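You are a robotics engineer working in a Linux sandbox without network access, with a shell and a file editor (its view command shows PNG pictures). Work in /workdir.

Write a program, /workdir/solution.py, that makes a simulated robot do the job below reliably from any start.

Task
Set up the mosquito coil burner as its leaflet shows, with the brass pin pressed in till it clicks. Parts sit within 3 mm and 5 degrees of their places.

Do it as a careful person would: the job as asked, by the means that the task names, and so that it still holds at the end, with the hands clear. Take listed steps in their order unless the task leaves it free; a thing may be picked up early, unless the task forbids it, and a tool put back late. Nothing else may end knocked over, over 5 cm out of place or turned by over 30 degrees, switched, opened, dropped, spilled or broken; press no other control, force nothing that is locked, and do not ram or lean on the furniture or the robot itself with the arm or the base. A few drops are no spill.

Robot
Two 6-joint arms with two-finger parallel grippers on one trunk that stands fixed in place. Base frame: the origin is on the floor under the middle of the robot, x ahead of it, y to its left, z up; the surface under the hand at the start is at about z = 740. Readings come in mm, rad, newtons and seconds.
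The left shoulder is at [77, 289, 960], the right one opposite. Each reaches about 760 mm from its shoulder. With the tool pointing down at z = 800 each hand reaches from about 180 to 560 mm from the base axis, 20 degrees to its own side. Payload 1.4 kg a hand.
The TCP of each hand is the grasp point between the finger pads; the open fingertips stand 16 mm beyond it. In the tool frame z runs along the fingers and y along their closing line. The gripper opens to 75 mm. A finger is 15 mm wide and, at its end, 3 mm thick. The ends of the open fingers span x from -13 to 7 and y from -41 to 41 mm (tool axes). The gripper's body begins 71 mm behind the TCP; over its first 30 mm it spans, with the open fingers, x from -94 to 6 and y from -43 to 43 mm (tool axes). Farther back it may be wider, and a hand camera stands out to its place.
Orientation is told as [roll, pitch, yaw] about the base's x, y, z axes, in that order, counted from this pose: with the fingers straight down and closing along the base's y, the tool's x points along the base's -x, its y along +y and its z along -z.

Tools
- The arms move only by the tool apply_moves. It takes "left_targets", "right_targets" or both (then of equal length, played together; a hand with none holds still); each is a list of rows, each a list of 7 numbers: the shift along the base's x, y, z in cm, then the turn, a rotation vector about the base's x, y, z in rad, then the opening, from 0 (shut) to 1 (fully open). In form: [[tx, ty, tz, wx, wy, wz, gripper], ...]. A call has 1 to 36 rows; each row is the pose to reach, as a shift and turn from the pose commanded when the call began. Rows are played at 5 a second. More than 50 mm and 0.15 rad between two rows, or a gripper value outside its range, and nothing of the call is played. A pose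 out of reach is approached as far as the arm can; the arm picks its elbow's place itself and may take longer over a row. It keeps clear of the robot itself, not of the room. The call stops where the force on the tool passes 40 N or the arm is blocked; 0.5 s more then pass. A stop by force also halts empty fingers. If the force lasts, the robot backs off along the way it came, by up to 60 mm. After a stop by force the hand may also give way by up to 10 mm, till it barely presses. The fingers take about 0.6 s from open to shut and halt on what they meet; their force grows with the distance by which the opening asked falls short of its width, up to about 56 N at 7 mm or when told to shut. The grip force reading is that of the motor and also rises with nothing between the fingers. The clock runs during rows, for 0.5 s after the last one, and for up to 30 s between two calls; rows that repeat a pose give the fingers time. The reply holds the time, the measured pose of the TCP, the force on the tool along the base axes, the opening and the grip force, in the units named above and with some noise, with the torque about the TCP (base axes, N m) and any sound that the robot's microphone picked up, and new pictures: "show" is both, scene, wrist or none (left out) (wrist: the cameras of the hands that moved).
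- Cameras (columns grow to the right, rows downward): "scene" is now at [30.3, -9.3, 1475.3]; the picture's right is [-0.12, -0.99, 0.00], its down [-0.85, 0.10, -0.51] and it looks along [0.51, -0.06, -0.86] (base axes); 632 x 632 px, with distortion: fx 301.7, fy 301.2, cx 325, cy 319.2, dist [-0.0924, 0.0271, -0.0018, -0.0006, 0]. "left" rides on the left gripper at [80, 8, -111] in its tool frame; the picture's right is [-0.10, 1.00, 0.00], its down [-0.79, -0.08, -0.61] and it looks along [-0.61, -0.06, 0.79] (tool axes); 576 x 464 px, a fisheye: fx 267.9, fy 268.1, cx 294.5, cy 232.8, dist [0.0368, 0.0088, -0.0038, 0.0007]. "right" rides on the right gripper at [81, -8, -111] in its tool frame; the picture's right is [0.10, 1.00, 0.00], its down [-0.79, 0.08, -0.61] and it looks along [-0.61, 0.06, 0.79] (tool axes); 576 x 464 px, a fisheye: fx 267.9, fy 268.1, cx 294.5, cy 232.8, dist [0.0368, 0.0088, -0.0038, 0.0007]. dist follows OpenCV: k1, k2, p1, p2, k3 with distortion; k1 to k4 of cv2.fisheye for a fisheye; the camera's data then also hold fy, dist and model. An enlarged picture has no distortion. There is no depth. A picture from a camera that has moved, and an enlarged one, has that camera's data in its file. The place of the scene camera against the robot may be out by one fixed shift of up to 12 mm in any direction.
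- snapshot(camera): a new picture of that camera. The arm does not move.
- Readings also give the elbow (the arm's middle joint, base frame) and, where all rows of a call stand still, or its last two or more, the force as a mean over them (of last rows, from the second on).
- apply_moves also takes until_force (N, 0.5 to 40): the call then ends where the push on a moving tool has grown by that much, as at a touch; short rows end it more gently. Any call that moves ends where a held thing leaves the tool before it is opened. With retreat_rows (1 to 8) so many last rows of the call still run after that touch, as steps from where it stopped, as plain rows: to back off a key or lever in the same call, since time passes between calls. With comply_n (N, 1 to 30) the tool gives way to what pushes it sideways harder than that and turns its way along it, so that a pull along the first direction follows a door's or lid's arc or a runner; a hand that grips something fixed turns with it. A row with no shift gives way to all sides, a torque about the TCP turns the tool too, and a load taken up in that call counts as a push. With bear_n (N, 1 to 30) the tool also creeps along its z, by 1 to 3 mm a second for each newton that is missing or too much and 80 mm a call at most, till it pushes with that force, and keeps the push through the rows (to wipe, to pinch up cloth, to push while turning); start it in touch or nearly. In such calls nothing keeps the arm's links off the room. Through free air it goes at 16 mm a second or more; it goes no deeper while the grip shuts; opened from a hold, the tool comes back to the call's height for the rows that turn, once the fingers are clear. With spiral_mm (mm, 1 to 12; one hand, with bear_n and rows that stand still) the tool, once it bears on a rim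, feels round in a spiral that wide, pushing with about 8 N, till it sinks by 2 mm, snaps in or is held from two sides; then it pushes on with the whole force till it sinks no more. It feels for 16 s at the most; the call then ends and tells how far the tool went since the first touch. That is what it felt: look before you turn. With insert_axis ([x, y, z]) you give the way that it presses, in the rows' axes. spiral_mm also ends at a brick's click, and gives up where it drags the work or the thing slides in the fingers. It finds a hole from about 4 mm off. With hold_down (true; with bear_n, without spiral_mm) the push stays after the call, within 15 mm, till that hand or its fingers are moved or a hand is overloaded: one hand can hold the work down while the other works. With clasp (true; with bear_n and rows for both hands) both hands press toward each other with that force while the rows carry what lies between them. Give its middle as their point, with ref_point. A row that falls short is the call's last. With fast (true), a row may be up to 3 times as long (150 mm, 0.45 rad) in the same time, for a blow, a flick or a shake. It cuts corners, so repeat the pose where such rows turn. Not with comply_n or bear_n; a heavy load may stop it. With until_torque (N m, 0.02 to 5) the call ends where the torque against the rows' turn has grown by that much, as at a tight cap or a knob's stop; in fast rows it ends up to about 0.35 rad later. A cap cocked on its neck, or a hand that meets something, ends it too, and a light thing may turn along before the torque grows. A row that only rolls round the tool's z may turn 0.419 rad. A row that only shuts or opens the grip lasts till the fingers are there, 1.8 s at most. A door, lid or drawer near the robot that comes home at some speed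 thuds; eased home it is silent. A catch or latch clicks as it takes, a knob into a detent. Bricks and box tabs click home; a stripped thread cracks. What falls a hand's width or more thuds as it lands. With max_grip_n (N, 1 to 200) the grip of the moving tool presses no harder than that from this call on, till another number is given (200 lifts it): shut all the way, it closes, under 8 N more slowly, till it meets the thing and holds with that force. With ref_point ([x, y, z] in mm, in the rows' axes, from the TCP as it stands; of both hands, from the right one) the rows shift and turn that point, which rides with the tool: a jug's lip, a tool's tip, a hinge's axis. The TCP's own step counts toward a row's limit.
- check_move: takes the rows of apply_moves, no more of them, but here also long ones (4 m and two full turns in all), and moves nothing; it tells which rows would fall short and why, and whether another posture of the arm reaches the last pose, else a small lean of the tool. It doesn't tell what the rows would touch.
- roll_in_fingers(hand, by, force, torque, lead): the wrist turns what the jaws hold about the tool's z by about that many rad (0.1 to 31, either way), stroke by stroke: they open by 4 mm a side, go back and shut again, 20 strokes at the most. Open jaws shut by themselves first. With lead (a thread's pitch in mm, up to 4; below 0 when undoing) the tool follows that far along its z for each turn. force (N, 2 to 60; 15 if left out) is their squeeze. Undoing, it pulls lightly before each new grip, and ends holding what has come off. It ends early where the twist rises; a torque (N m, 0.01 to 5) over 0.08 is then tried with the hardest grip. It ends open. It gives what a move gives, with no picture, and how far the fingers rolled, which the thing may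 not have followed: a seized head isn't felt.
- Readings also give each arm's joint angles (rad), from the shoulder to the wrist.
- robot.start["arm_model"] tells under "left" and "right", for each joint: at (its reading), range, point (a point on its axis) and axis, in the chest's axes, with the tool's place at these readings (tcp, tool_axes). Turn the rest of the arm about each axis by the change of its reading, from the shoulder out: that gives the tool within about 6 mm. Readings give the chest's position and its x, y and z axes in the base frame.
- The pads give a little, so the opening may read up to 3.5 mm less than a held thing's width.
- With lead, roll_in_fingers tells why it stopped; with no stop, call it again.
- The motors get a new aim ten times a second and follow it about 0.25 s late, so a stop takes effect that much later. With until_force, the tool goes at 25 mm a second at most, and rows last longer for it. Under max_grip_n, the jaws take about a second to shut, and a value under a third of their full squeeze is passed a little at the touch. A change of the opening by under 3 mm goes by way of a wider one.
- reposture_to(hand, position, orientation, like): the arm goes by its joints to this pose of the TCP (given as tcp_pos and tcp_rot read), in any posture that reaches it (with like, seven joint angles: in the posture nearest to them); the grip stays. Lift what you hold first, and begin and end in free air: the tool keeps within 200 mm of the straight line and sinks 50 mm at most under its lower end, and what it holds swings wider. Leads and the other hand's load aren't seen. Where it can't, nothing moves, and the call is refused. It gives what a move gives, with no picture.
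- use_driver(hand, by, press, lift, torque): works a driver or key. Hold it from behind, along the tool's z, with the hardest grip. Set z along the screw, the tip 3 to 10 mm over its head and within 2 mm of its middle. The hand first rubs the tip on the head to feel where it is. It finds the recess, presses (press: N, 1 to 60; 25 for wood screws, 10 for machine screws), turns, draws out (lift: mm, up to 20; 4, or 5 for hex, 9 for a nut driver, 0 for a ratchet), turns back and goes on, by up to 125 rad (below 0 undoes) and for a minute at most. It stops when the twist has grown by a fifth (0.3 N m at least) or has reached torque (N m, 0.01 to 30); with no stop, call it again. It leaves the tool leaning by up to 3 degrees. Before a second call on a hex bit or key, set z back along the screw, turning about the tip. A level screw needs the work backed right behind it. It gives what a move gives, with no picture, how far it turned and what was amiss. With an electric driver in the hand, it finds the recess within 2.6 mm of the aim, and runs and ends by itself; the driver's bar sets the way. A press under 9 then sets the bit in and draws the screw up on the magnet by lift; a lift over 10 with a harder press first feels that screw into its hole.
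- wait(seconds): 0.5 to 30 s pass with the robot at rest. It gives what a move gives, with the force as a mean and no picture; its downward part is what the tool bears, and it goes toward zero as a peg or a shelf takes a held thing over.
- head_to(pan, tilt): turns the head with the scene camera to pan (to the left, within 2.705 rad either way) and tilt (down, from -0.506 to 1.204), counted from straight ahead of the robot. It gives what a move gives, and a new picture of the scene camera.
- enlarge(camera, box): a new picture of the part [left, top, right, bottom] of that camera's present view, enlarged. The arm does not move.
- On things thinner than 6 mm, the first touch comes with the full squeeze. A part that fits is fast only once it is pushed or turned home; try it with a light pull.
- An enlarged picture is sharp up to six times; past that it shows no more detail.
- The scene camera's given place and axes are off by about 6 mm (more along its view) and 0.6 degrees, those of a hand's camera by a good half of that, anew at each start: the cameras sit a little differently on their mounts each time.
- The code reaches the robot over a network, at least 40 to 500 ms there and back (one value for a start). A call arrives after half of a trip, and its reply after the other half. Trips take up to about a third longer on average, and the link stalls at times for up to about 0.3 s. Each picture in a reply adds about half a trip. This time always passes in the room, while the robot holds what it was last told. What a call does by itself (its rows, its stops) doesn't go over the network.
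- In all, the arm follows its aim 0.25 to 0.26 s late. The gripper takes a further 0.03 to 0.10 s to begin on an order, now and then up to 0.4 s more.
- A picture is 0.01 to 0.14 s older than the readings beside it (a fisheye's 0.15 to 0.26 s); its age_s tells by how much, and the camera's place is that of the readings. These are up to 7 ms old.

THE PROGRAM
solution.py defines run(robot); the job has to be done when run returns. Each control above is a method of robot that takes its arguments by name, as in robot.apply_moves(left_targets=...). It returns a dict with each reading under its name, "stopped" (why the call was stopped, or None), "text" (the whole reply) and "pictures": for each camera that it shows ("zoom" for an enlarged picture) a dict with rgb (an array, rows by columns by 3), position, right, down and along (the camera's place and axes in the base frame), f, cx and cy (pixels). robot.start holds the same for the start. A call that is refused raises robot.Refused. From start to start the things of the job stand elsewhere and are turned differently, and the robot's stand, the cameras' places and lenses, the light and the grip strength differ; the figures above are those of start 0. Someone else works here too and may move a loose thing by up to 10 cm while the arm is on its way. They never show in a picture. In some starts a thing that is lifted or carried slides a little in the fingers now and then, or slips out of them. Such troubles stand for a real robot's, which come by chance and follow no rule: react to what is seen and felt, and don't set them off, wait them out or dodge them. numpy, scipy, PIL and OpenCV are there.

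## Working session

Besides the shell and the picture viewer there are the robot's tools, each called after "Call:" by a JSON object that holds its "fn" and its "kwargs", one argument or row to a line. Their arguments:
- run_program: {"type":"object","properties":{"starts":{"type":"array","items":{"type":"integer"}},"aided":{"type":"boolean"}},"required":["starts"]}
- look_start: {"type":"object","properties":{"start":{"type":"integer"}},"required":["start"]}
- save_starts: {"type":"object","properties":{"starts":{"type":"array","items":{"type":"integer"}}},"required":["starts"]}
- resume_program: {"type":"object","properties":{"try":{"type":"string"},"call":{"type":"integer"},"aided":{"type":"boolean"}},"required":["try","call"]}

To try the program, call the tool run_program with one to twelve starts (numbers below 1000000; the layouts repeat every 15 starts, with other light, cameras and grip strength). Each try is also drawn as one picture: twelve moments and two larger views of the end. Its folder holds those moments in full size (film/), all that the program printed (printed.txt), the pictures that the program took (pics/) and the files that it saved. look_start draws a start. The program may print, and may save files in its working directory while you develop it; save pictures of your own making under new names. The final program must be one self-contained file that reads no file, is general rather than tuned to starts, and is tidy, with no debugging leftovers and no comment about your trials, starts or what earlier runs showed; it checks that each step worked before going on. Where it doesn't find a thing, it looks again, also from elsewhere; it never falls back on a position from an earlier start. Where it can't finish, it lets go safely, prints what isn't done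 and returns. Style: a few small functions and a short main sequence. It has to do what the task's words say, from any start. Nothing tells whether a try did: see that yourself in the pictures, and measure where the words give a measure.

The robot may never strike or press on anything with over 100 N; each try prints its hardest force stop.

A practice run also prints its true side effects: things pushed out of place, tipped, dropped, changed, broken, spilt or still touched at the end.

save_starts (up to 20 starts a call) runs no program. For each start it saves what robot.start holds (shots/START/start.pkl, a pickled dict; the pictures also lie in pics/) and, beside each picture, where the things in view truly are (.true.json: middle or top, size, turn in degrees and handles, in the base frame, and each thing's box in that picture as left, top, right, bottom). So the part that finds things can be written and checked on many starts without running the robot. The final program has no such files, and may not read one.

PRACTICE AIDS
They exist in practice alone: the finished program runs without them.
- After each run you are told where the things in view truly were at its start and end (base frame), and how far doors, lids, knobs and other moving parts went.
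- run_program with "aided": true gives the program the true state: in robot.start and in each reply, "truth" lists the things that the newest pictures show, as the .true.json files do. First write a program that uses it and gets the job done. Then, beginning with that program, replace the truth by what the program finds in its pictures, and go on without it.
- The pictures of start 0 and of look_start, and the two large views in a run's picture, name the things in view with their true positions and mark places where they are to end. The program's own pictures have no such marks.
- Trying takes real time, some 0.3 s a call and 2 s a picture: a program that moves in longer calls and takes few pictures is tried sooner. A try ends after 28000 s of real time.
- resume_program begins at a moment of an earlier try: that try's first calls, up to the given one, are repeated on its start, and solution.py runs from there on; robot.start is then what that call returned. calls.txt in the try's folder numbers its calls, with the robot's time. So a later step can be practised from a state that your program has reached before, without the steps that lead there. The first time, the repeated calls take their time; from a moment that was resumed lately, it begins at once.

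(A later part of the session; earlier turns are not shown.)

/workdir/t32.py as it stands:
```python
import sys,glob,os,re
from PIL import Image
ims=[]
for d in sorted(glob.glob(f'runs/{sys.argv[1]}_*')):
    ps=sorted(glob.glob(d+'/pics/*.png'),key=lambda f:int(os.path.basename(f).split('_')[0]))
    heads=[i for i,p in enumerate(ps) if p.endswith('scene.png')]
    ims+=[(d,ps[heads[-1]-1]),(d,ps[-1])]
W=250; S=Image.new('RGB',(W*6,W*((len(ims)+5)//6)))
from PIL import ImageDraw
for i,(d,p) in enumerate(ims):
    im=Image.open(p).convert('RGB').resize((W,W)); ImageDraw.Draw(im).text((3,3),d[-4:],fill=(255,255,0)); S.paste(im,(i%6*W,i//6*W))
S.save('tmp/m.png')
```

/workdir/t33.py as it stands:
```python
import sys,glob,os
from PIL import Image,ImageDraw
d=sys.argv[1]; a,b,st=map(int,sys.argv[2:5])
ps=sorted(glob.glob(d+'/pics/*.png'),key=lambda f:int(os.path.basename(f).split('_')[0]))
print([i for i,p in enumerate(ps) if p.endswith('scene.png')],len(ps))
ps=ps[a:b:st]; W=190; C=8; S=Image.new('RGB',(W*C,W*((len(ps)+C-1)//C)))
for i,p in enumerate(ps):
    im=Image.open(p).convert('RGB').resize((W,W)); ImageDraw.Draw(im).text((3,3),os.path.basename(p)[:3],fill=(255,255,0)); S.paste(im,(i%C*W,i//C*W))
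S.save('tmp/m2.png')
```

Call:
{"fn": "run_program", "kwargs": {
  "starts": [3013,3000,3001,3002,3003,3004,3009,3010,3011,3012,3014,3028]
}}

```text
start 3013: the program ran to its end; ended at 404 s after 203 calls; force stops 0; side effects: none; picture: runs/058_start3013/film.png
truly, at the start (base frame, mm): burner dish middle [419.0, 19.0, 756.0], turned 50.0 degrees; ash pan middle [506.0, 227.0, 750.0], turned -116.0 degrees; mosquito coil middle [475.0, -178.0, 778.0], turned -84.0 degrees; burner cover middle [716.0, 66.0, 780.0], turned -73.0 degrees; coil pin middle [596.0, -258.0, 761.0], turned -130.0 degrees; new drag disc middle [520.0, -480.0, 744.0], turned -90.0 degrees; coil rest middle [440.0, -182.0, 761.0], turned -84.0 degrees
truly, at the end (base frame, mm): burner dish middle [420.0, 19.0, 756.0], turned 50.0 degrees; ash pan middle [420.0, 18.0, 762.0], turned -142.0 degrees; mosquito coil middle [420.0, 19.0, 795.0], turned -66.0 degrees; burner cover middle [420.0, 19.0, 802.0], turned -91.0 degrees; coil pin middle [420.0, 19.0, 783.0], turned -94.0 degrees; new drag disc middle [520.0, -480.0, 744.0], turned -90.0 degrees; coil rest middle [439.0, -181.0, 761.0], turned -83.0 degrees
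the ash pan is not where it was
Done: the burner is set up.

start 3000: the program ran to its end; ended at 497 s after 242 calls; force stops 0; side effects: none; picture: runs/058_start3000/film.png
truly, at the start (base frame, mm): burner dish middle [513.0, -100.0, 756.0], turned 62.0 degrees; ash pan middle [363.0, 117.0, 750.0], turned 34.0 degrees; mosquito coil middle [512.0, -266.0, 778.0], turned -83.0 degrees; burner cover middle [610.0, 128.0, 780.0], turned -76.0 degrees; coil pin middle [311.0, -145.0, 761.0], turned -12.0 degrees; coil rest middle [477.0, -270.0, 761.0], turned -83.0 degrees; new drag disc middle [470.0, -530.0, 744.0], turned -90.0 degrees
truly, at the end (base frame, mm): burner dish middle [513.0, -100.0, 756.0], turned 62.0 degrees; ash pan middle [514.0, -101.0, 762.0], turned 14.0 degrees; mosquito coil middle [514.0, -100.0, 795.0], turned -75.0 degrees; burner cover middle [512.0, -100.0, 802.0], turned -96.0 degrees; coil pin middle [513.0, -100.0, 783.0], turned -21.0 degrees; new drag disc middle [470.0, -530.0, 744.0], turned -90.0 degrees; coil rest middle [476.0, -269.0, 761.0], turned -83.0 degrees; reel spool middle [610.0, -505.0, 765.0], turned -90.0 degrees
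the left arm was stopped: stopped in row 7 (left hand): the held thing left the tool; the commanded pose is now the measured one
Done: the burner is set up.

start 3001: the program ran to its end; ended at 513 s after 259 calls; force stops 0; side effects: none; picture: runs/058_start3001/film.png
truly, at the start (base frame, mm): burner dish middle [396.0, 28.0, 756.0], turned -157.0 degrees; ash pan middle [601.0, -108.0, 750.0], turned 51.0 degrees; mosquito coil middle [510.0, -314.0, 778.0], turned -90.0 degrees; burner cover middle [602.0, 76.0, 780.0], turned -76.0 degrees; coil pin middle [391.0, -94.0, 761.0], turned -85.0 degrees; coil rest middle [475.0, -314.0, 761.0], turned -90.0 degrees
truly, at the end (base frame, mm): burner dish middle [396.0, 28.0, 756.0], turned -157.0 degrees; ash pan middle [396.0, 28.0, 762.0], turned 88.0 degrees; mosquito coil middle [397.0, 29.0, 795.0], turned -65.0 degrees; burner cover middle [396.0, 29.0, 802.0], turned -93.0 degrees; coil pin middle [396.0, 28.0, 783.0], turned -74.0 degrees; new drag disc middle [470.0, -630.0, 744.0], turned -90.0 degrees; coil rest middle [474.0, -313.0, 761.0], turned -89.0 degrees
the right arm was stopped: stopped in row 7 (right hand): the held thing left the tool; the commanded pose is now the measured one
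Done: the burner is set up.

start 3002: the program ran to its end; ended at 473 s after 237 calls; force stops 0; side effects: none; picture: runs/058_start3002/film.png
truly, at the start (base frame, mm): burner dish middle [411.0, -25.0, 756.0], turned -2.0 degrees; ash pan middle [387.0, 170.0, 750.0], turned 54.0 degrees; mosquito coil middle [629.0, -164.0, 778.0], turned -91.0 degrees; burner cover middle [604.0, 169.0, 780.0], turned 80.0 degrees; coil pin middle [500.0, 94.0, 761.0], turned 156.0 degrees; coil rest middle [594.0, -164.0, 761.0], turned -91.0 degrees; new drag disc middle [470.0, -430.0, 744.0], turned -90.0 degrees
truly, at the end (base frame, mm): burner dish middle [411.0, -25.0, 756.0], turned -2.0 degrees; ash pan middle [412.0, -25.0, 762.0], turned 46.0 degrees; mosquito coil middle [412.0, -25.0, 796.0], turned -80.0 degrees; burner cover middle [410.0, -25.0, 802.0], turned 59.0 degrees; coil pin middle [411.0, -25.0, 783.0], turned 93.0 degrees; new drag disc middle [470.0, -430.0, 744.0], turned -90.0 degrees
the ash pan is not where it was
the left arm was stopped: stopped in row 10 (left hand): the held thing left the tool; the commanded pose is now the measured one
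Done: the burner is set up.

start 3003: the program ran to its end; ended at 429 s after 196 calls; force stops 0; side effects: none; picture: runs/058_start3003/film.png
truly, at the start (base frame, mm): burner dish middle [384.0, -97.0, 756.0], turned 84.0 degrees; ash pan middle [369.0, 123.0, 750.0], turned 154.0 degrees; mosquito coil middle [524.0, -279.0, 778.0], turned -81.0 degrees; burner cover middle [572.0, -25.0, 780.0], turned -34.0 degrees; coil pin middle [645.0, -182.0, 761.0], turned 25.0 degrees; coil rest middle [490.0, -285.0, 761.0], turned -81.0 degrees; new drag disc middle [470.0, -530.0, 744.0], turned -90.0 degrees
truly, at the end (base frame, mm): burner dish middle [384.0, -97.0, 756.0], turned 84.0 degrees; ash pan middle [384.0, -98.0, 762.0], turned 132.0 degrees; mosquito coil middle [385.0, -97.0, 795.0], turned -76.0 degrees; burner cover middle [384.0, -98.0, 802.0], turned -30.0 degrees; coil pin middle [384.0, -97.0, 782.0], turned 57.0 degrees; new drag disc middle [470.0, -530.0, 744.0], turned -90.0 degrees; coil rest middle [488.0, -283.0, 761.0], turned -80.0 degrees
Done: the burner is set up.

start 3004: the program ran to its end; ended at 472 s after 191 calls; force stops 0; side effects: none; picture: runs/058_start3004/film.png
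truly, at the start (base frame, mm): burner dish middle [359.0, 15.0, 756.0], turned -29.0 degrees; ash pan middle [502.0, 179.0, 750.0], turned -92.0 degrees; mosquito coil middle [606.0, -127.0, 778.0], turned -98.0 degrees; burner cover middle [660.0, 184.0, 780.0], turned -33.0 degrees; coil pin middle [496.0, -214.0, 761.0], turned -71.0 degrees; coil rest middle [572.0, -122.0, 761.0], turned -98.0 degrees; new drag disc middle [470.0, -430.0, 744.0], turned -90.0 degrees
truly, at the end (base frame, mm): burner dish middle [359.0, 15.0, 756.0], turned -29.0 degrees; ash pan middle [360.0, 15.0, 762.0], turned -120.0 degrees; mosquito coil middle [359.0, 14.0, 795.0], turned -59.0 degrees; burner cover middle [359.0, 15.0, 802.0], turned -67.0 degrees; coil pin middle [359.0, 15.0, 783.0], turned -35.0 degrees; new drag disc middle [470.0, -430.0, 744.0], turned -90.0 degrees
Done: the burner is set up.

start 3009: the program ran to its end; ended at 449 s after 205 calls; force stops 0; side effects: none; picture: runs/058_start3009/film.png
truly, at the start (base frame, mm): burner dish middle [486.0, 47.0, 756.0], turned -153.0 degrees; ash pan middle [351.0, 210.0, 750.0], turned 178.0 degrees; mosquito coil middle [510.0, -99.0, 778.0], turned -94.0 degrees; burner cover middle [587.0, 313.0, 780.0], turned -141.0 degrees; coil pin middle [610.0, 16.0, 761.0], turned 33.0 degrees; coil rest middle [475.0, -96.0, 761.0], turned -94.0 degrees; new drag disc middle [470.0, -380.0, 744.0], turned -90.0 degrees; reel spool middle [610.0, -355.0, 765.0], turned -90.0 degrees
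truly, at the end (base frame, mm): burner dish middle [487.0, 47.0, 756.0], turned -153.0 degrees; ash pan middle [487.0, 46.0, 762.0], turned 164.0 degrees; mosquito coil middle [488.0, 47.0, 795.0], turned -57.0 degrees; burner cover middle [487.0, 47.0, 802.0], turned -174.0 degrees; new drag disc middle [470.0, -380.0, 744.0], turned -90.0 degrees; scrap tray middle [490.0, -730.0, 751.0], turned -90.0 degrees
Done: the burner is set up.

start 3010: the program ran to its end; ended at 447 s after 209 calls; force stops 0; side effects: none; picture: runs/058_start3010/film.png
truly, at the start (base frame, mm): burner dish middle [418.0, -11.0, 756.0], turned -140.0 degrees; ash pan middle [535.0, 232.0, 750.0], turned 132.0 degrees; mosquito coil middle [574.0, -287.0, 778.0], turned -111.0 degrees; burner cover middle [615.0, -68.0, 780.0], turned -157.0 degrees; coil pin middle [394.0, -183.0, 761.0], turned -1.0 degrees; coil rest middle [542.0, -275.0, 761.0], turned -111.0 degrees
truly, at the end (base frame, mm): burner dish middle [418.0, -11.0, 756.0], turned -140.0 degrees; ash pan middle [419.0, -12.0, 762.0], turned 102.0 degrees; mosquito coil middle [419.0, -10.0, 795.0], turned -65.0 degrees; burner cover middle [417.0, -12.0, 802.0], turned -141.0 degrees; coil pin middle [418.0, -11.0, 783.0], turned -45.0 degrees; new drag disc middle [470.0, -530.0, 744.0], turned -90.0 degrees; coil rest middle [542.0, -273.0, 761.0], turned -110.0 degrees
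the pin is not where it was
Done: the burner is set up.

start 3011: the program ran to its end; ended at 396 s after 208 calls; force stops 0; side effects: none; picture: runs/058_start3011/film.png
truly, at the start (base frame, mm): burner dish middle [413.0, -31.0, 756.0], turned -133.0 degrees; ash pan middle [395.0, 206.0, 750.0], turned 4.0 degrees; mosquito coil middle [426.0, -195.0, 778.0], turned -50.0 degrees; burner cover middle [588.0, 97.0, 780.0], turned 14.0 degrees; coil pin middle [605.0, -194.0, 761.0], turned -67.0 degrees; new drag disc middle [470.0, -530.0, 744.0], turned -90.0 degrees; coil rest middle [399.0, -217.0, 761.0], turned -50.0 degrees; reel spool middle [610.0, -505.0, 765.0], turned -90.0 degrees
truly, at the end (base frame, mm): burner dish middle [413.0, -31.0, 756.0], turned -133.0 degrees; ash pan middle [414.0, -31.0, 762.0], turned -23.0 degrees; mosquito coil middle [414.0, -30.0, 795.0], turned -52.0 degrees; burner cover middle [412.0, -31.0, 802.0], turned -8.0 degrees; coil pin middle [413.0, -31.0, 783.0], turned -41.0 degrees; new drag disc middle [470.0, -530.0, 744.0], turned -90.0 degrees; coil rest middle [399.0, -216.0, 761.0], turned -50.0 degrees
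Done: the burner is set up.

start 3012: the program ran to its end; ended at 779 s after 356 calls; force stops 0; side effects: none; picture: runs/058_start3012/film.png
truly, at the start (base frame, mm): burner dish middle [487.0, 48.0, 756.0], turned 173.0 degrees; ash pan middle [638.0, 14.0, 750.0], turned 20.0 degrees; mosquito coil middle [426.0, -237.0, 778.0], turned -76.0 degrees; burner cover middle [519.0, 245.0, 780.0], turned 5.0 degrees; coil pin middle [422.0, -127.0, 761.0], turned -41.0 degrees; coil rest middle [392.0, -246.0, 761.0], turned -76.0 degrees; new drag disc middle [470.0, -530.0, 744.0], turned -90.0 degrees
truly, at the end (base frame, mm): burner dish middle [487.0, 48.0, 756.0], turned 173.0 degrees; ash pan middle [487.0, 48.0, 762.0], turned 39.0 degrees; mosquito coil middle [487.0, 48.0, 795.0], turned -47.0 degrees; burner cover middle [487.0, 47.0, 802.0], turned -18.0 degrees; coil pin middle [487.0, 48.0, 783.0], turned -20.0 degrees; new drag disc middle [470.0, -530.0, 744.0], turned -90.0 degrees; coil rest middle [392.0, -245.0, 761.0], turned -75.0 degrees
the ash pan is not where it was
the cover has shifted in the fingers
the cover is not where it was
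Done: the burner is set up.

start 3014: the program ran to its end; ended at 495 s after 240 calls; force stops 0; side effects: none; picture: runs/058_start3014/film.png
truly, at the start (base frame, mm): burner dish middle [501.0, 27.0, 756.0], turned 143.0 degrees; ash pan middle [509.0, 257.0, 750.0], turned -66.0 degrees; mosquito coil middle [489.0, -135.0, 778.0], turned -68.0 degrees; burner cover middle [702.0, 12.0, 780.0], turned 32.0 degrees; coil pin middle [334.0, -226.0, 761.0], turned 69.0 degrees; new drag disc middle [520.0, -480.0, 744.0], turned -90.0 degrees; coil rest middle [457.0, -148.0, 761.0], turned -68.0 degrees; reel spool middle [660.0, -455.0, 765.0], turned -90.0 degrees
truly, at the end (base frame, mm): burner dish middle [501.0, 28.0, 756.0], turned 143.0 degrees; ash pan middle [502.0, 27.0, 762.0], turned -93.0 degrees; mosquito coil middle [501.0, 27.0, 795.0], turned -51.0 degrees; burner cover middle [502.0, 27.0, 802.0], turned 30.0 degrees; coil pin middle [501.0, 28.0, 783.0], turned 99.0 degrees; new drag disc middle [520.0, -480.0, 744.0], turned -90.0 degrees
Done: the burner is set up.

start 3028: the program ran to its end; ended at 414 s after 198 calls; force stops 0; side effects: none; picture: runs/058_start3028/film.png
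truly, at the start (base frame, mm): burner dish middle [419.0, 19.0, 756.0], turned 50.0 degrees; ash pan middle [506.0, 227.0, 750.0], turned -116.0 degrees; mosquito coil middle [475.0, -178.0, 778.0], turned -84.0 degrees; burner cover middle [716.0, 66.0, 780.0], turned -73.0 degrees; coil pin middle [596.0, -258.0, 761.0], turned -130.0 degrees; new drag disc middle [520.0, -480.0, 744.0], turned -90.0 degrees; coil rest middle [440.0, -182.0, 761.0], turned -84.0 degrees; reel spool middle [660.0, -455.0, 765.0], turned -90.0 degrees
truly, at the end (base frame, mm): burner dish middle [420.0, 19.0, 756.0], turned 50.0 degrees; ash pan middle [420.0, 19.0, 762.0], turned -145.0 degrees; mosquito coil middle [420.0, 19.0, 795.0], turned -63.0 degrees; burner cover middle [420.0, 18.0, 802.0], turned -93.0 degrees; coil pin middle [420.0, 19.0, 782.0], turned -93.0 degrees; new drag disc middle [520.0, -480.0, 744.0], turned -90.0 degrees; coil rest middle [440.0, -180.0, 761.0], turned -83.0 degrees
Done: the burner is set up.
```

```bash
cd /workdir; cmp solution.py tmp/final_058.py && cmp solution.py runs/058_start3012/solution.py && echo same; for s in 3013 3000 3001 3002 3010 3012 3014; do echo $s $(grep -v "enlarge$\|apply_moves$" runs/058_start$s/calls.txt | awk '{print $1":"$4}'); done; python3 t32.py 058; python3 t33.py runs/058_start3012 122 260 3
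```

```text
same
3013 5:head_to 16:head_to 66:head_to 117:head_to 160:head_to
3000 5:head_to 59:head_to 119:head_to 173:head_to 191:reposture_to 194:head_to
3001 5:head_to 29:reposture_to 32:head_to 79:head_to 136:head_to 208:head_to
3002 5:head_to 19:head_to 70:head_to 125:head_to 169:head_to 190:reposture_to 193:head_to
3010 5:head_to 52:head_to 64:head_to 115:head_to 162:head_to
3012 5:head_to 22:head_to 66:head_to 117:head_to 160:head_to 209:head_to 266:head_to
3014 5:head_to 50:head_to 101:head_to 152:head_to
[0, 5, 15, 39, 67, 90, 116, 160] 223
```

View /workdir/tmp/m2.png

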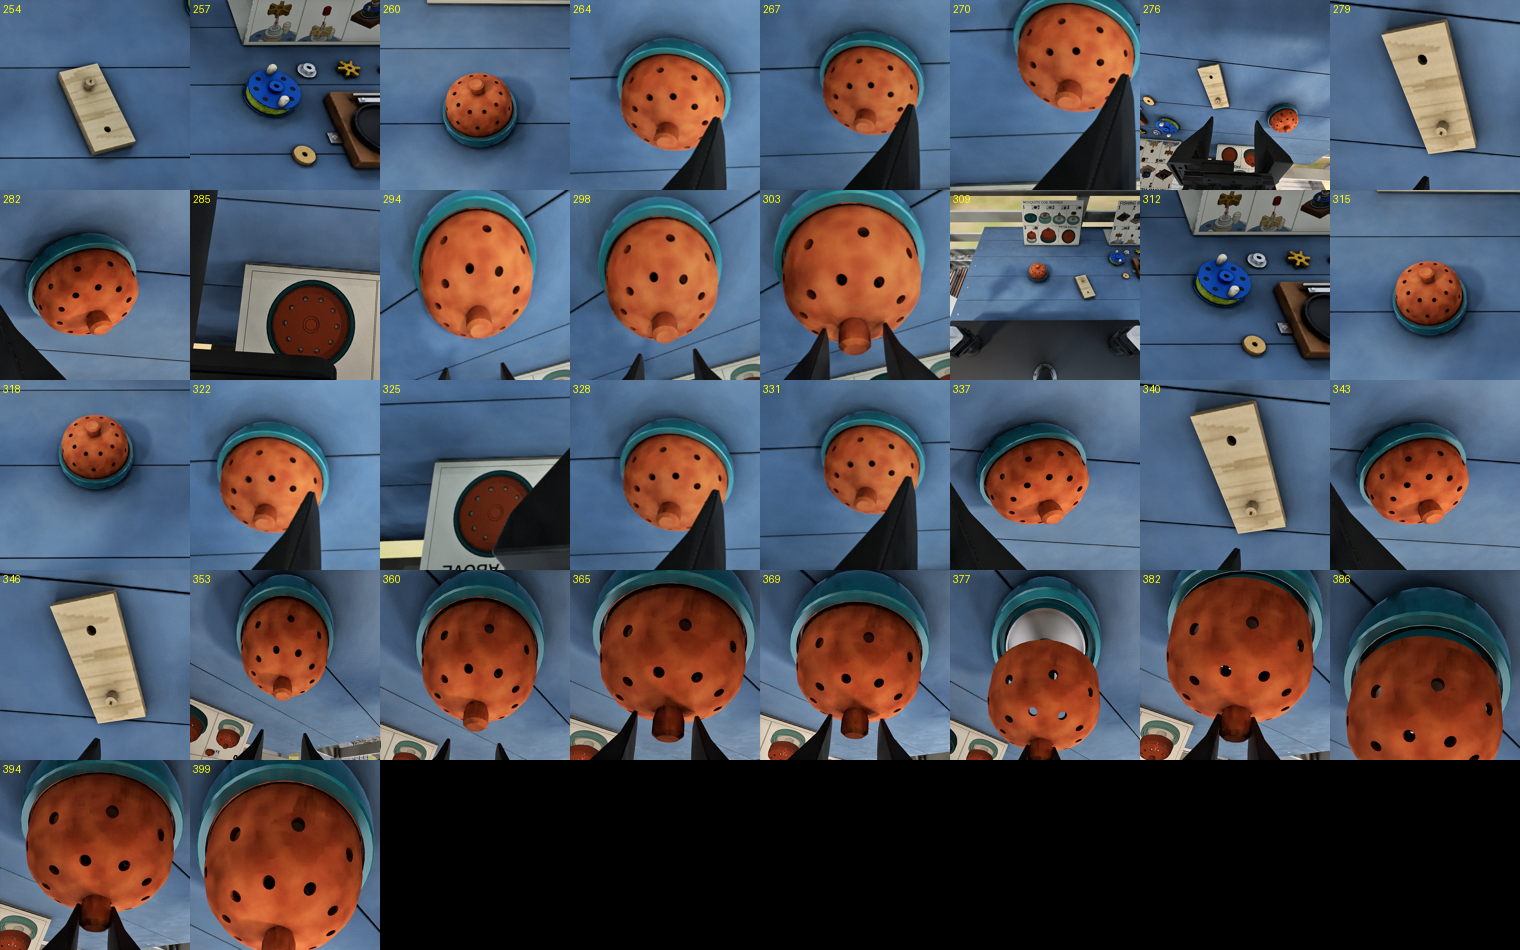

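View /workdir/tmp/m.png

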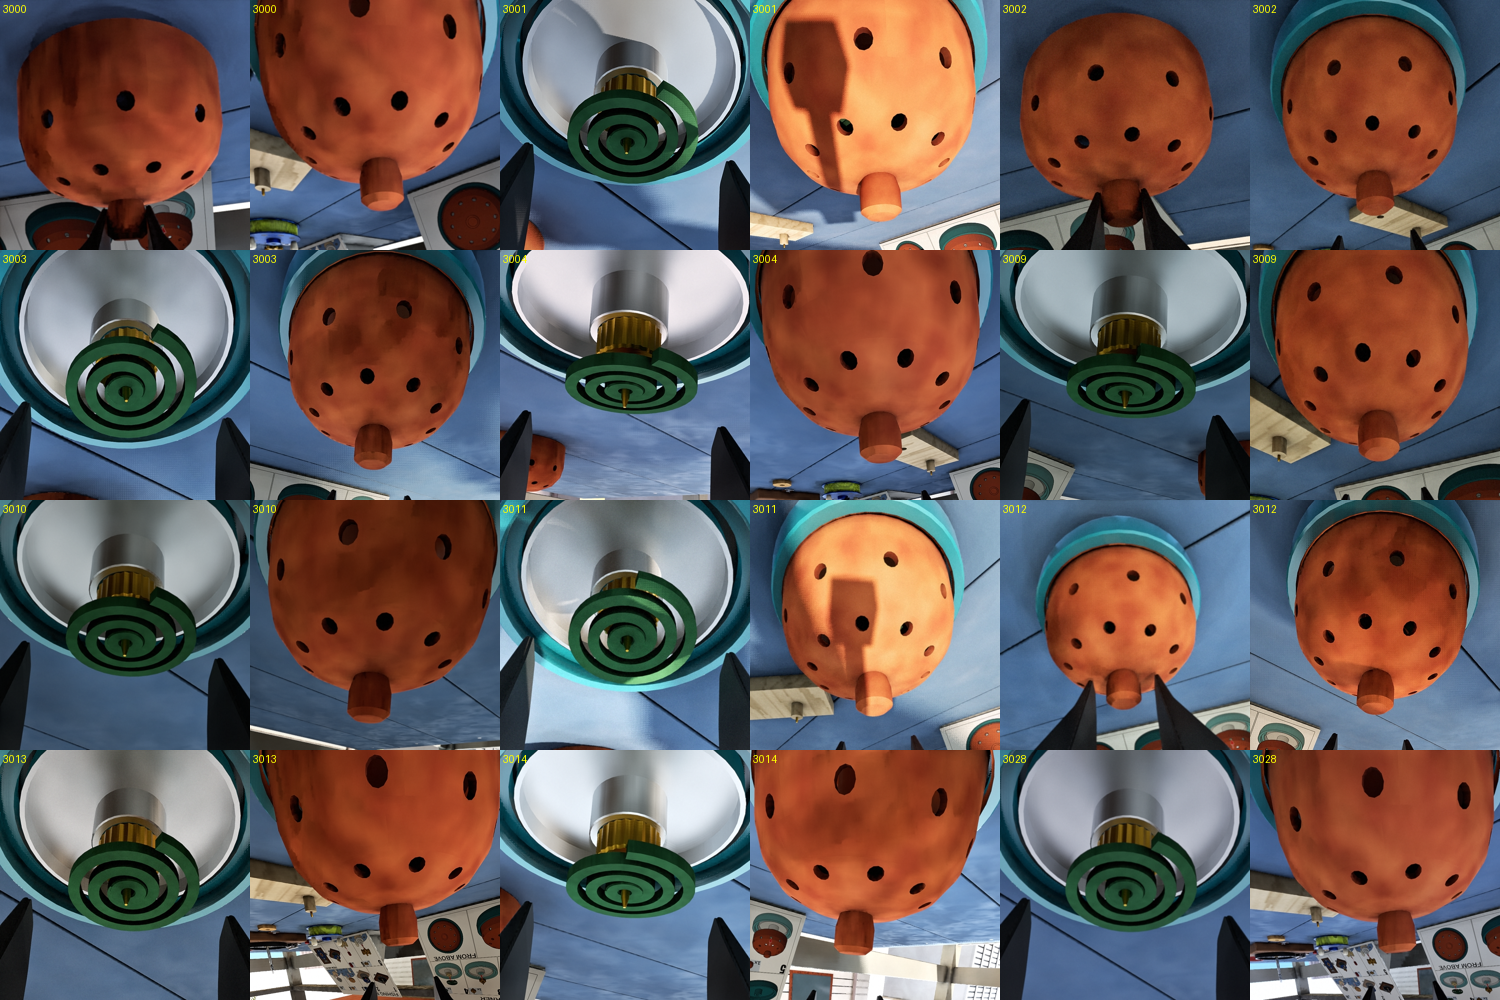

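View /workdir/runs/058_start3012/film.png

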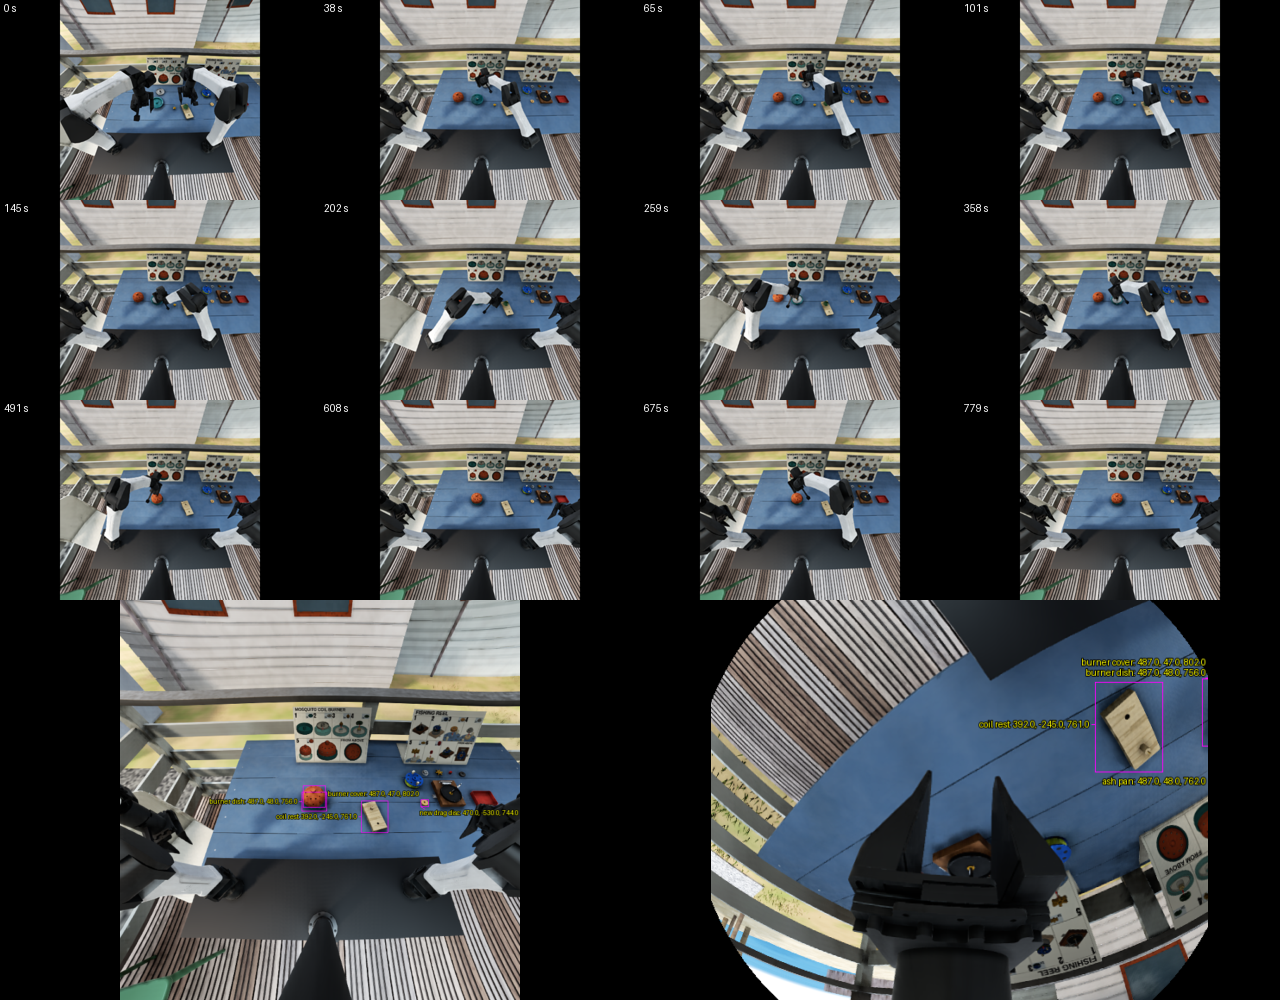

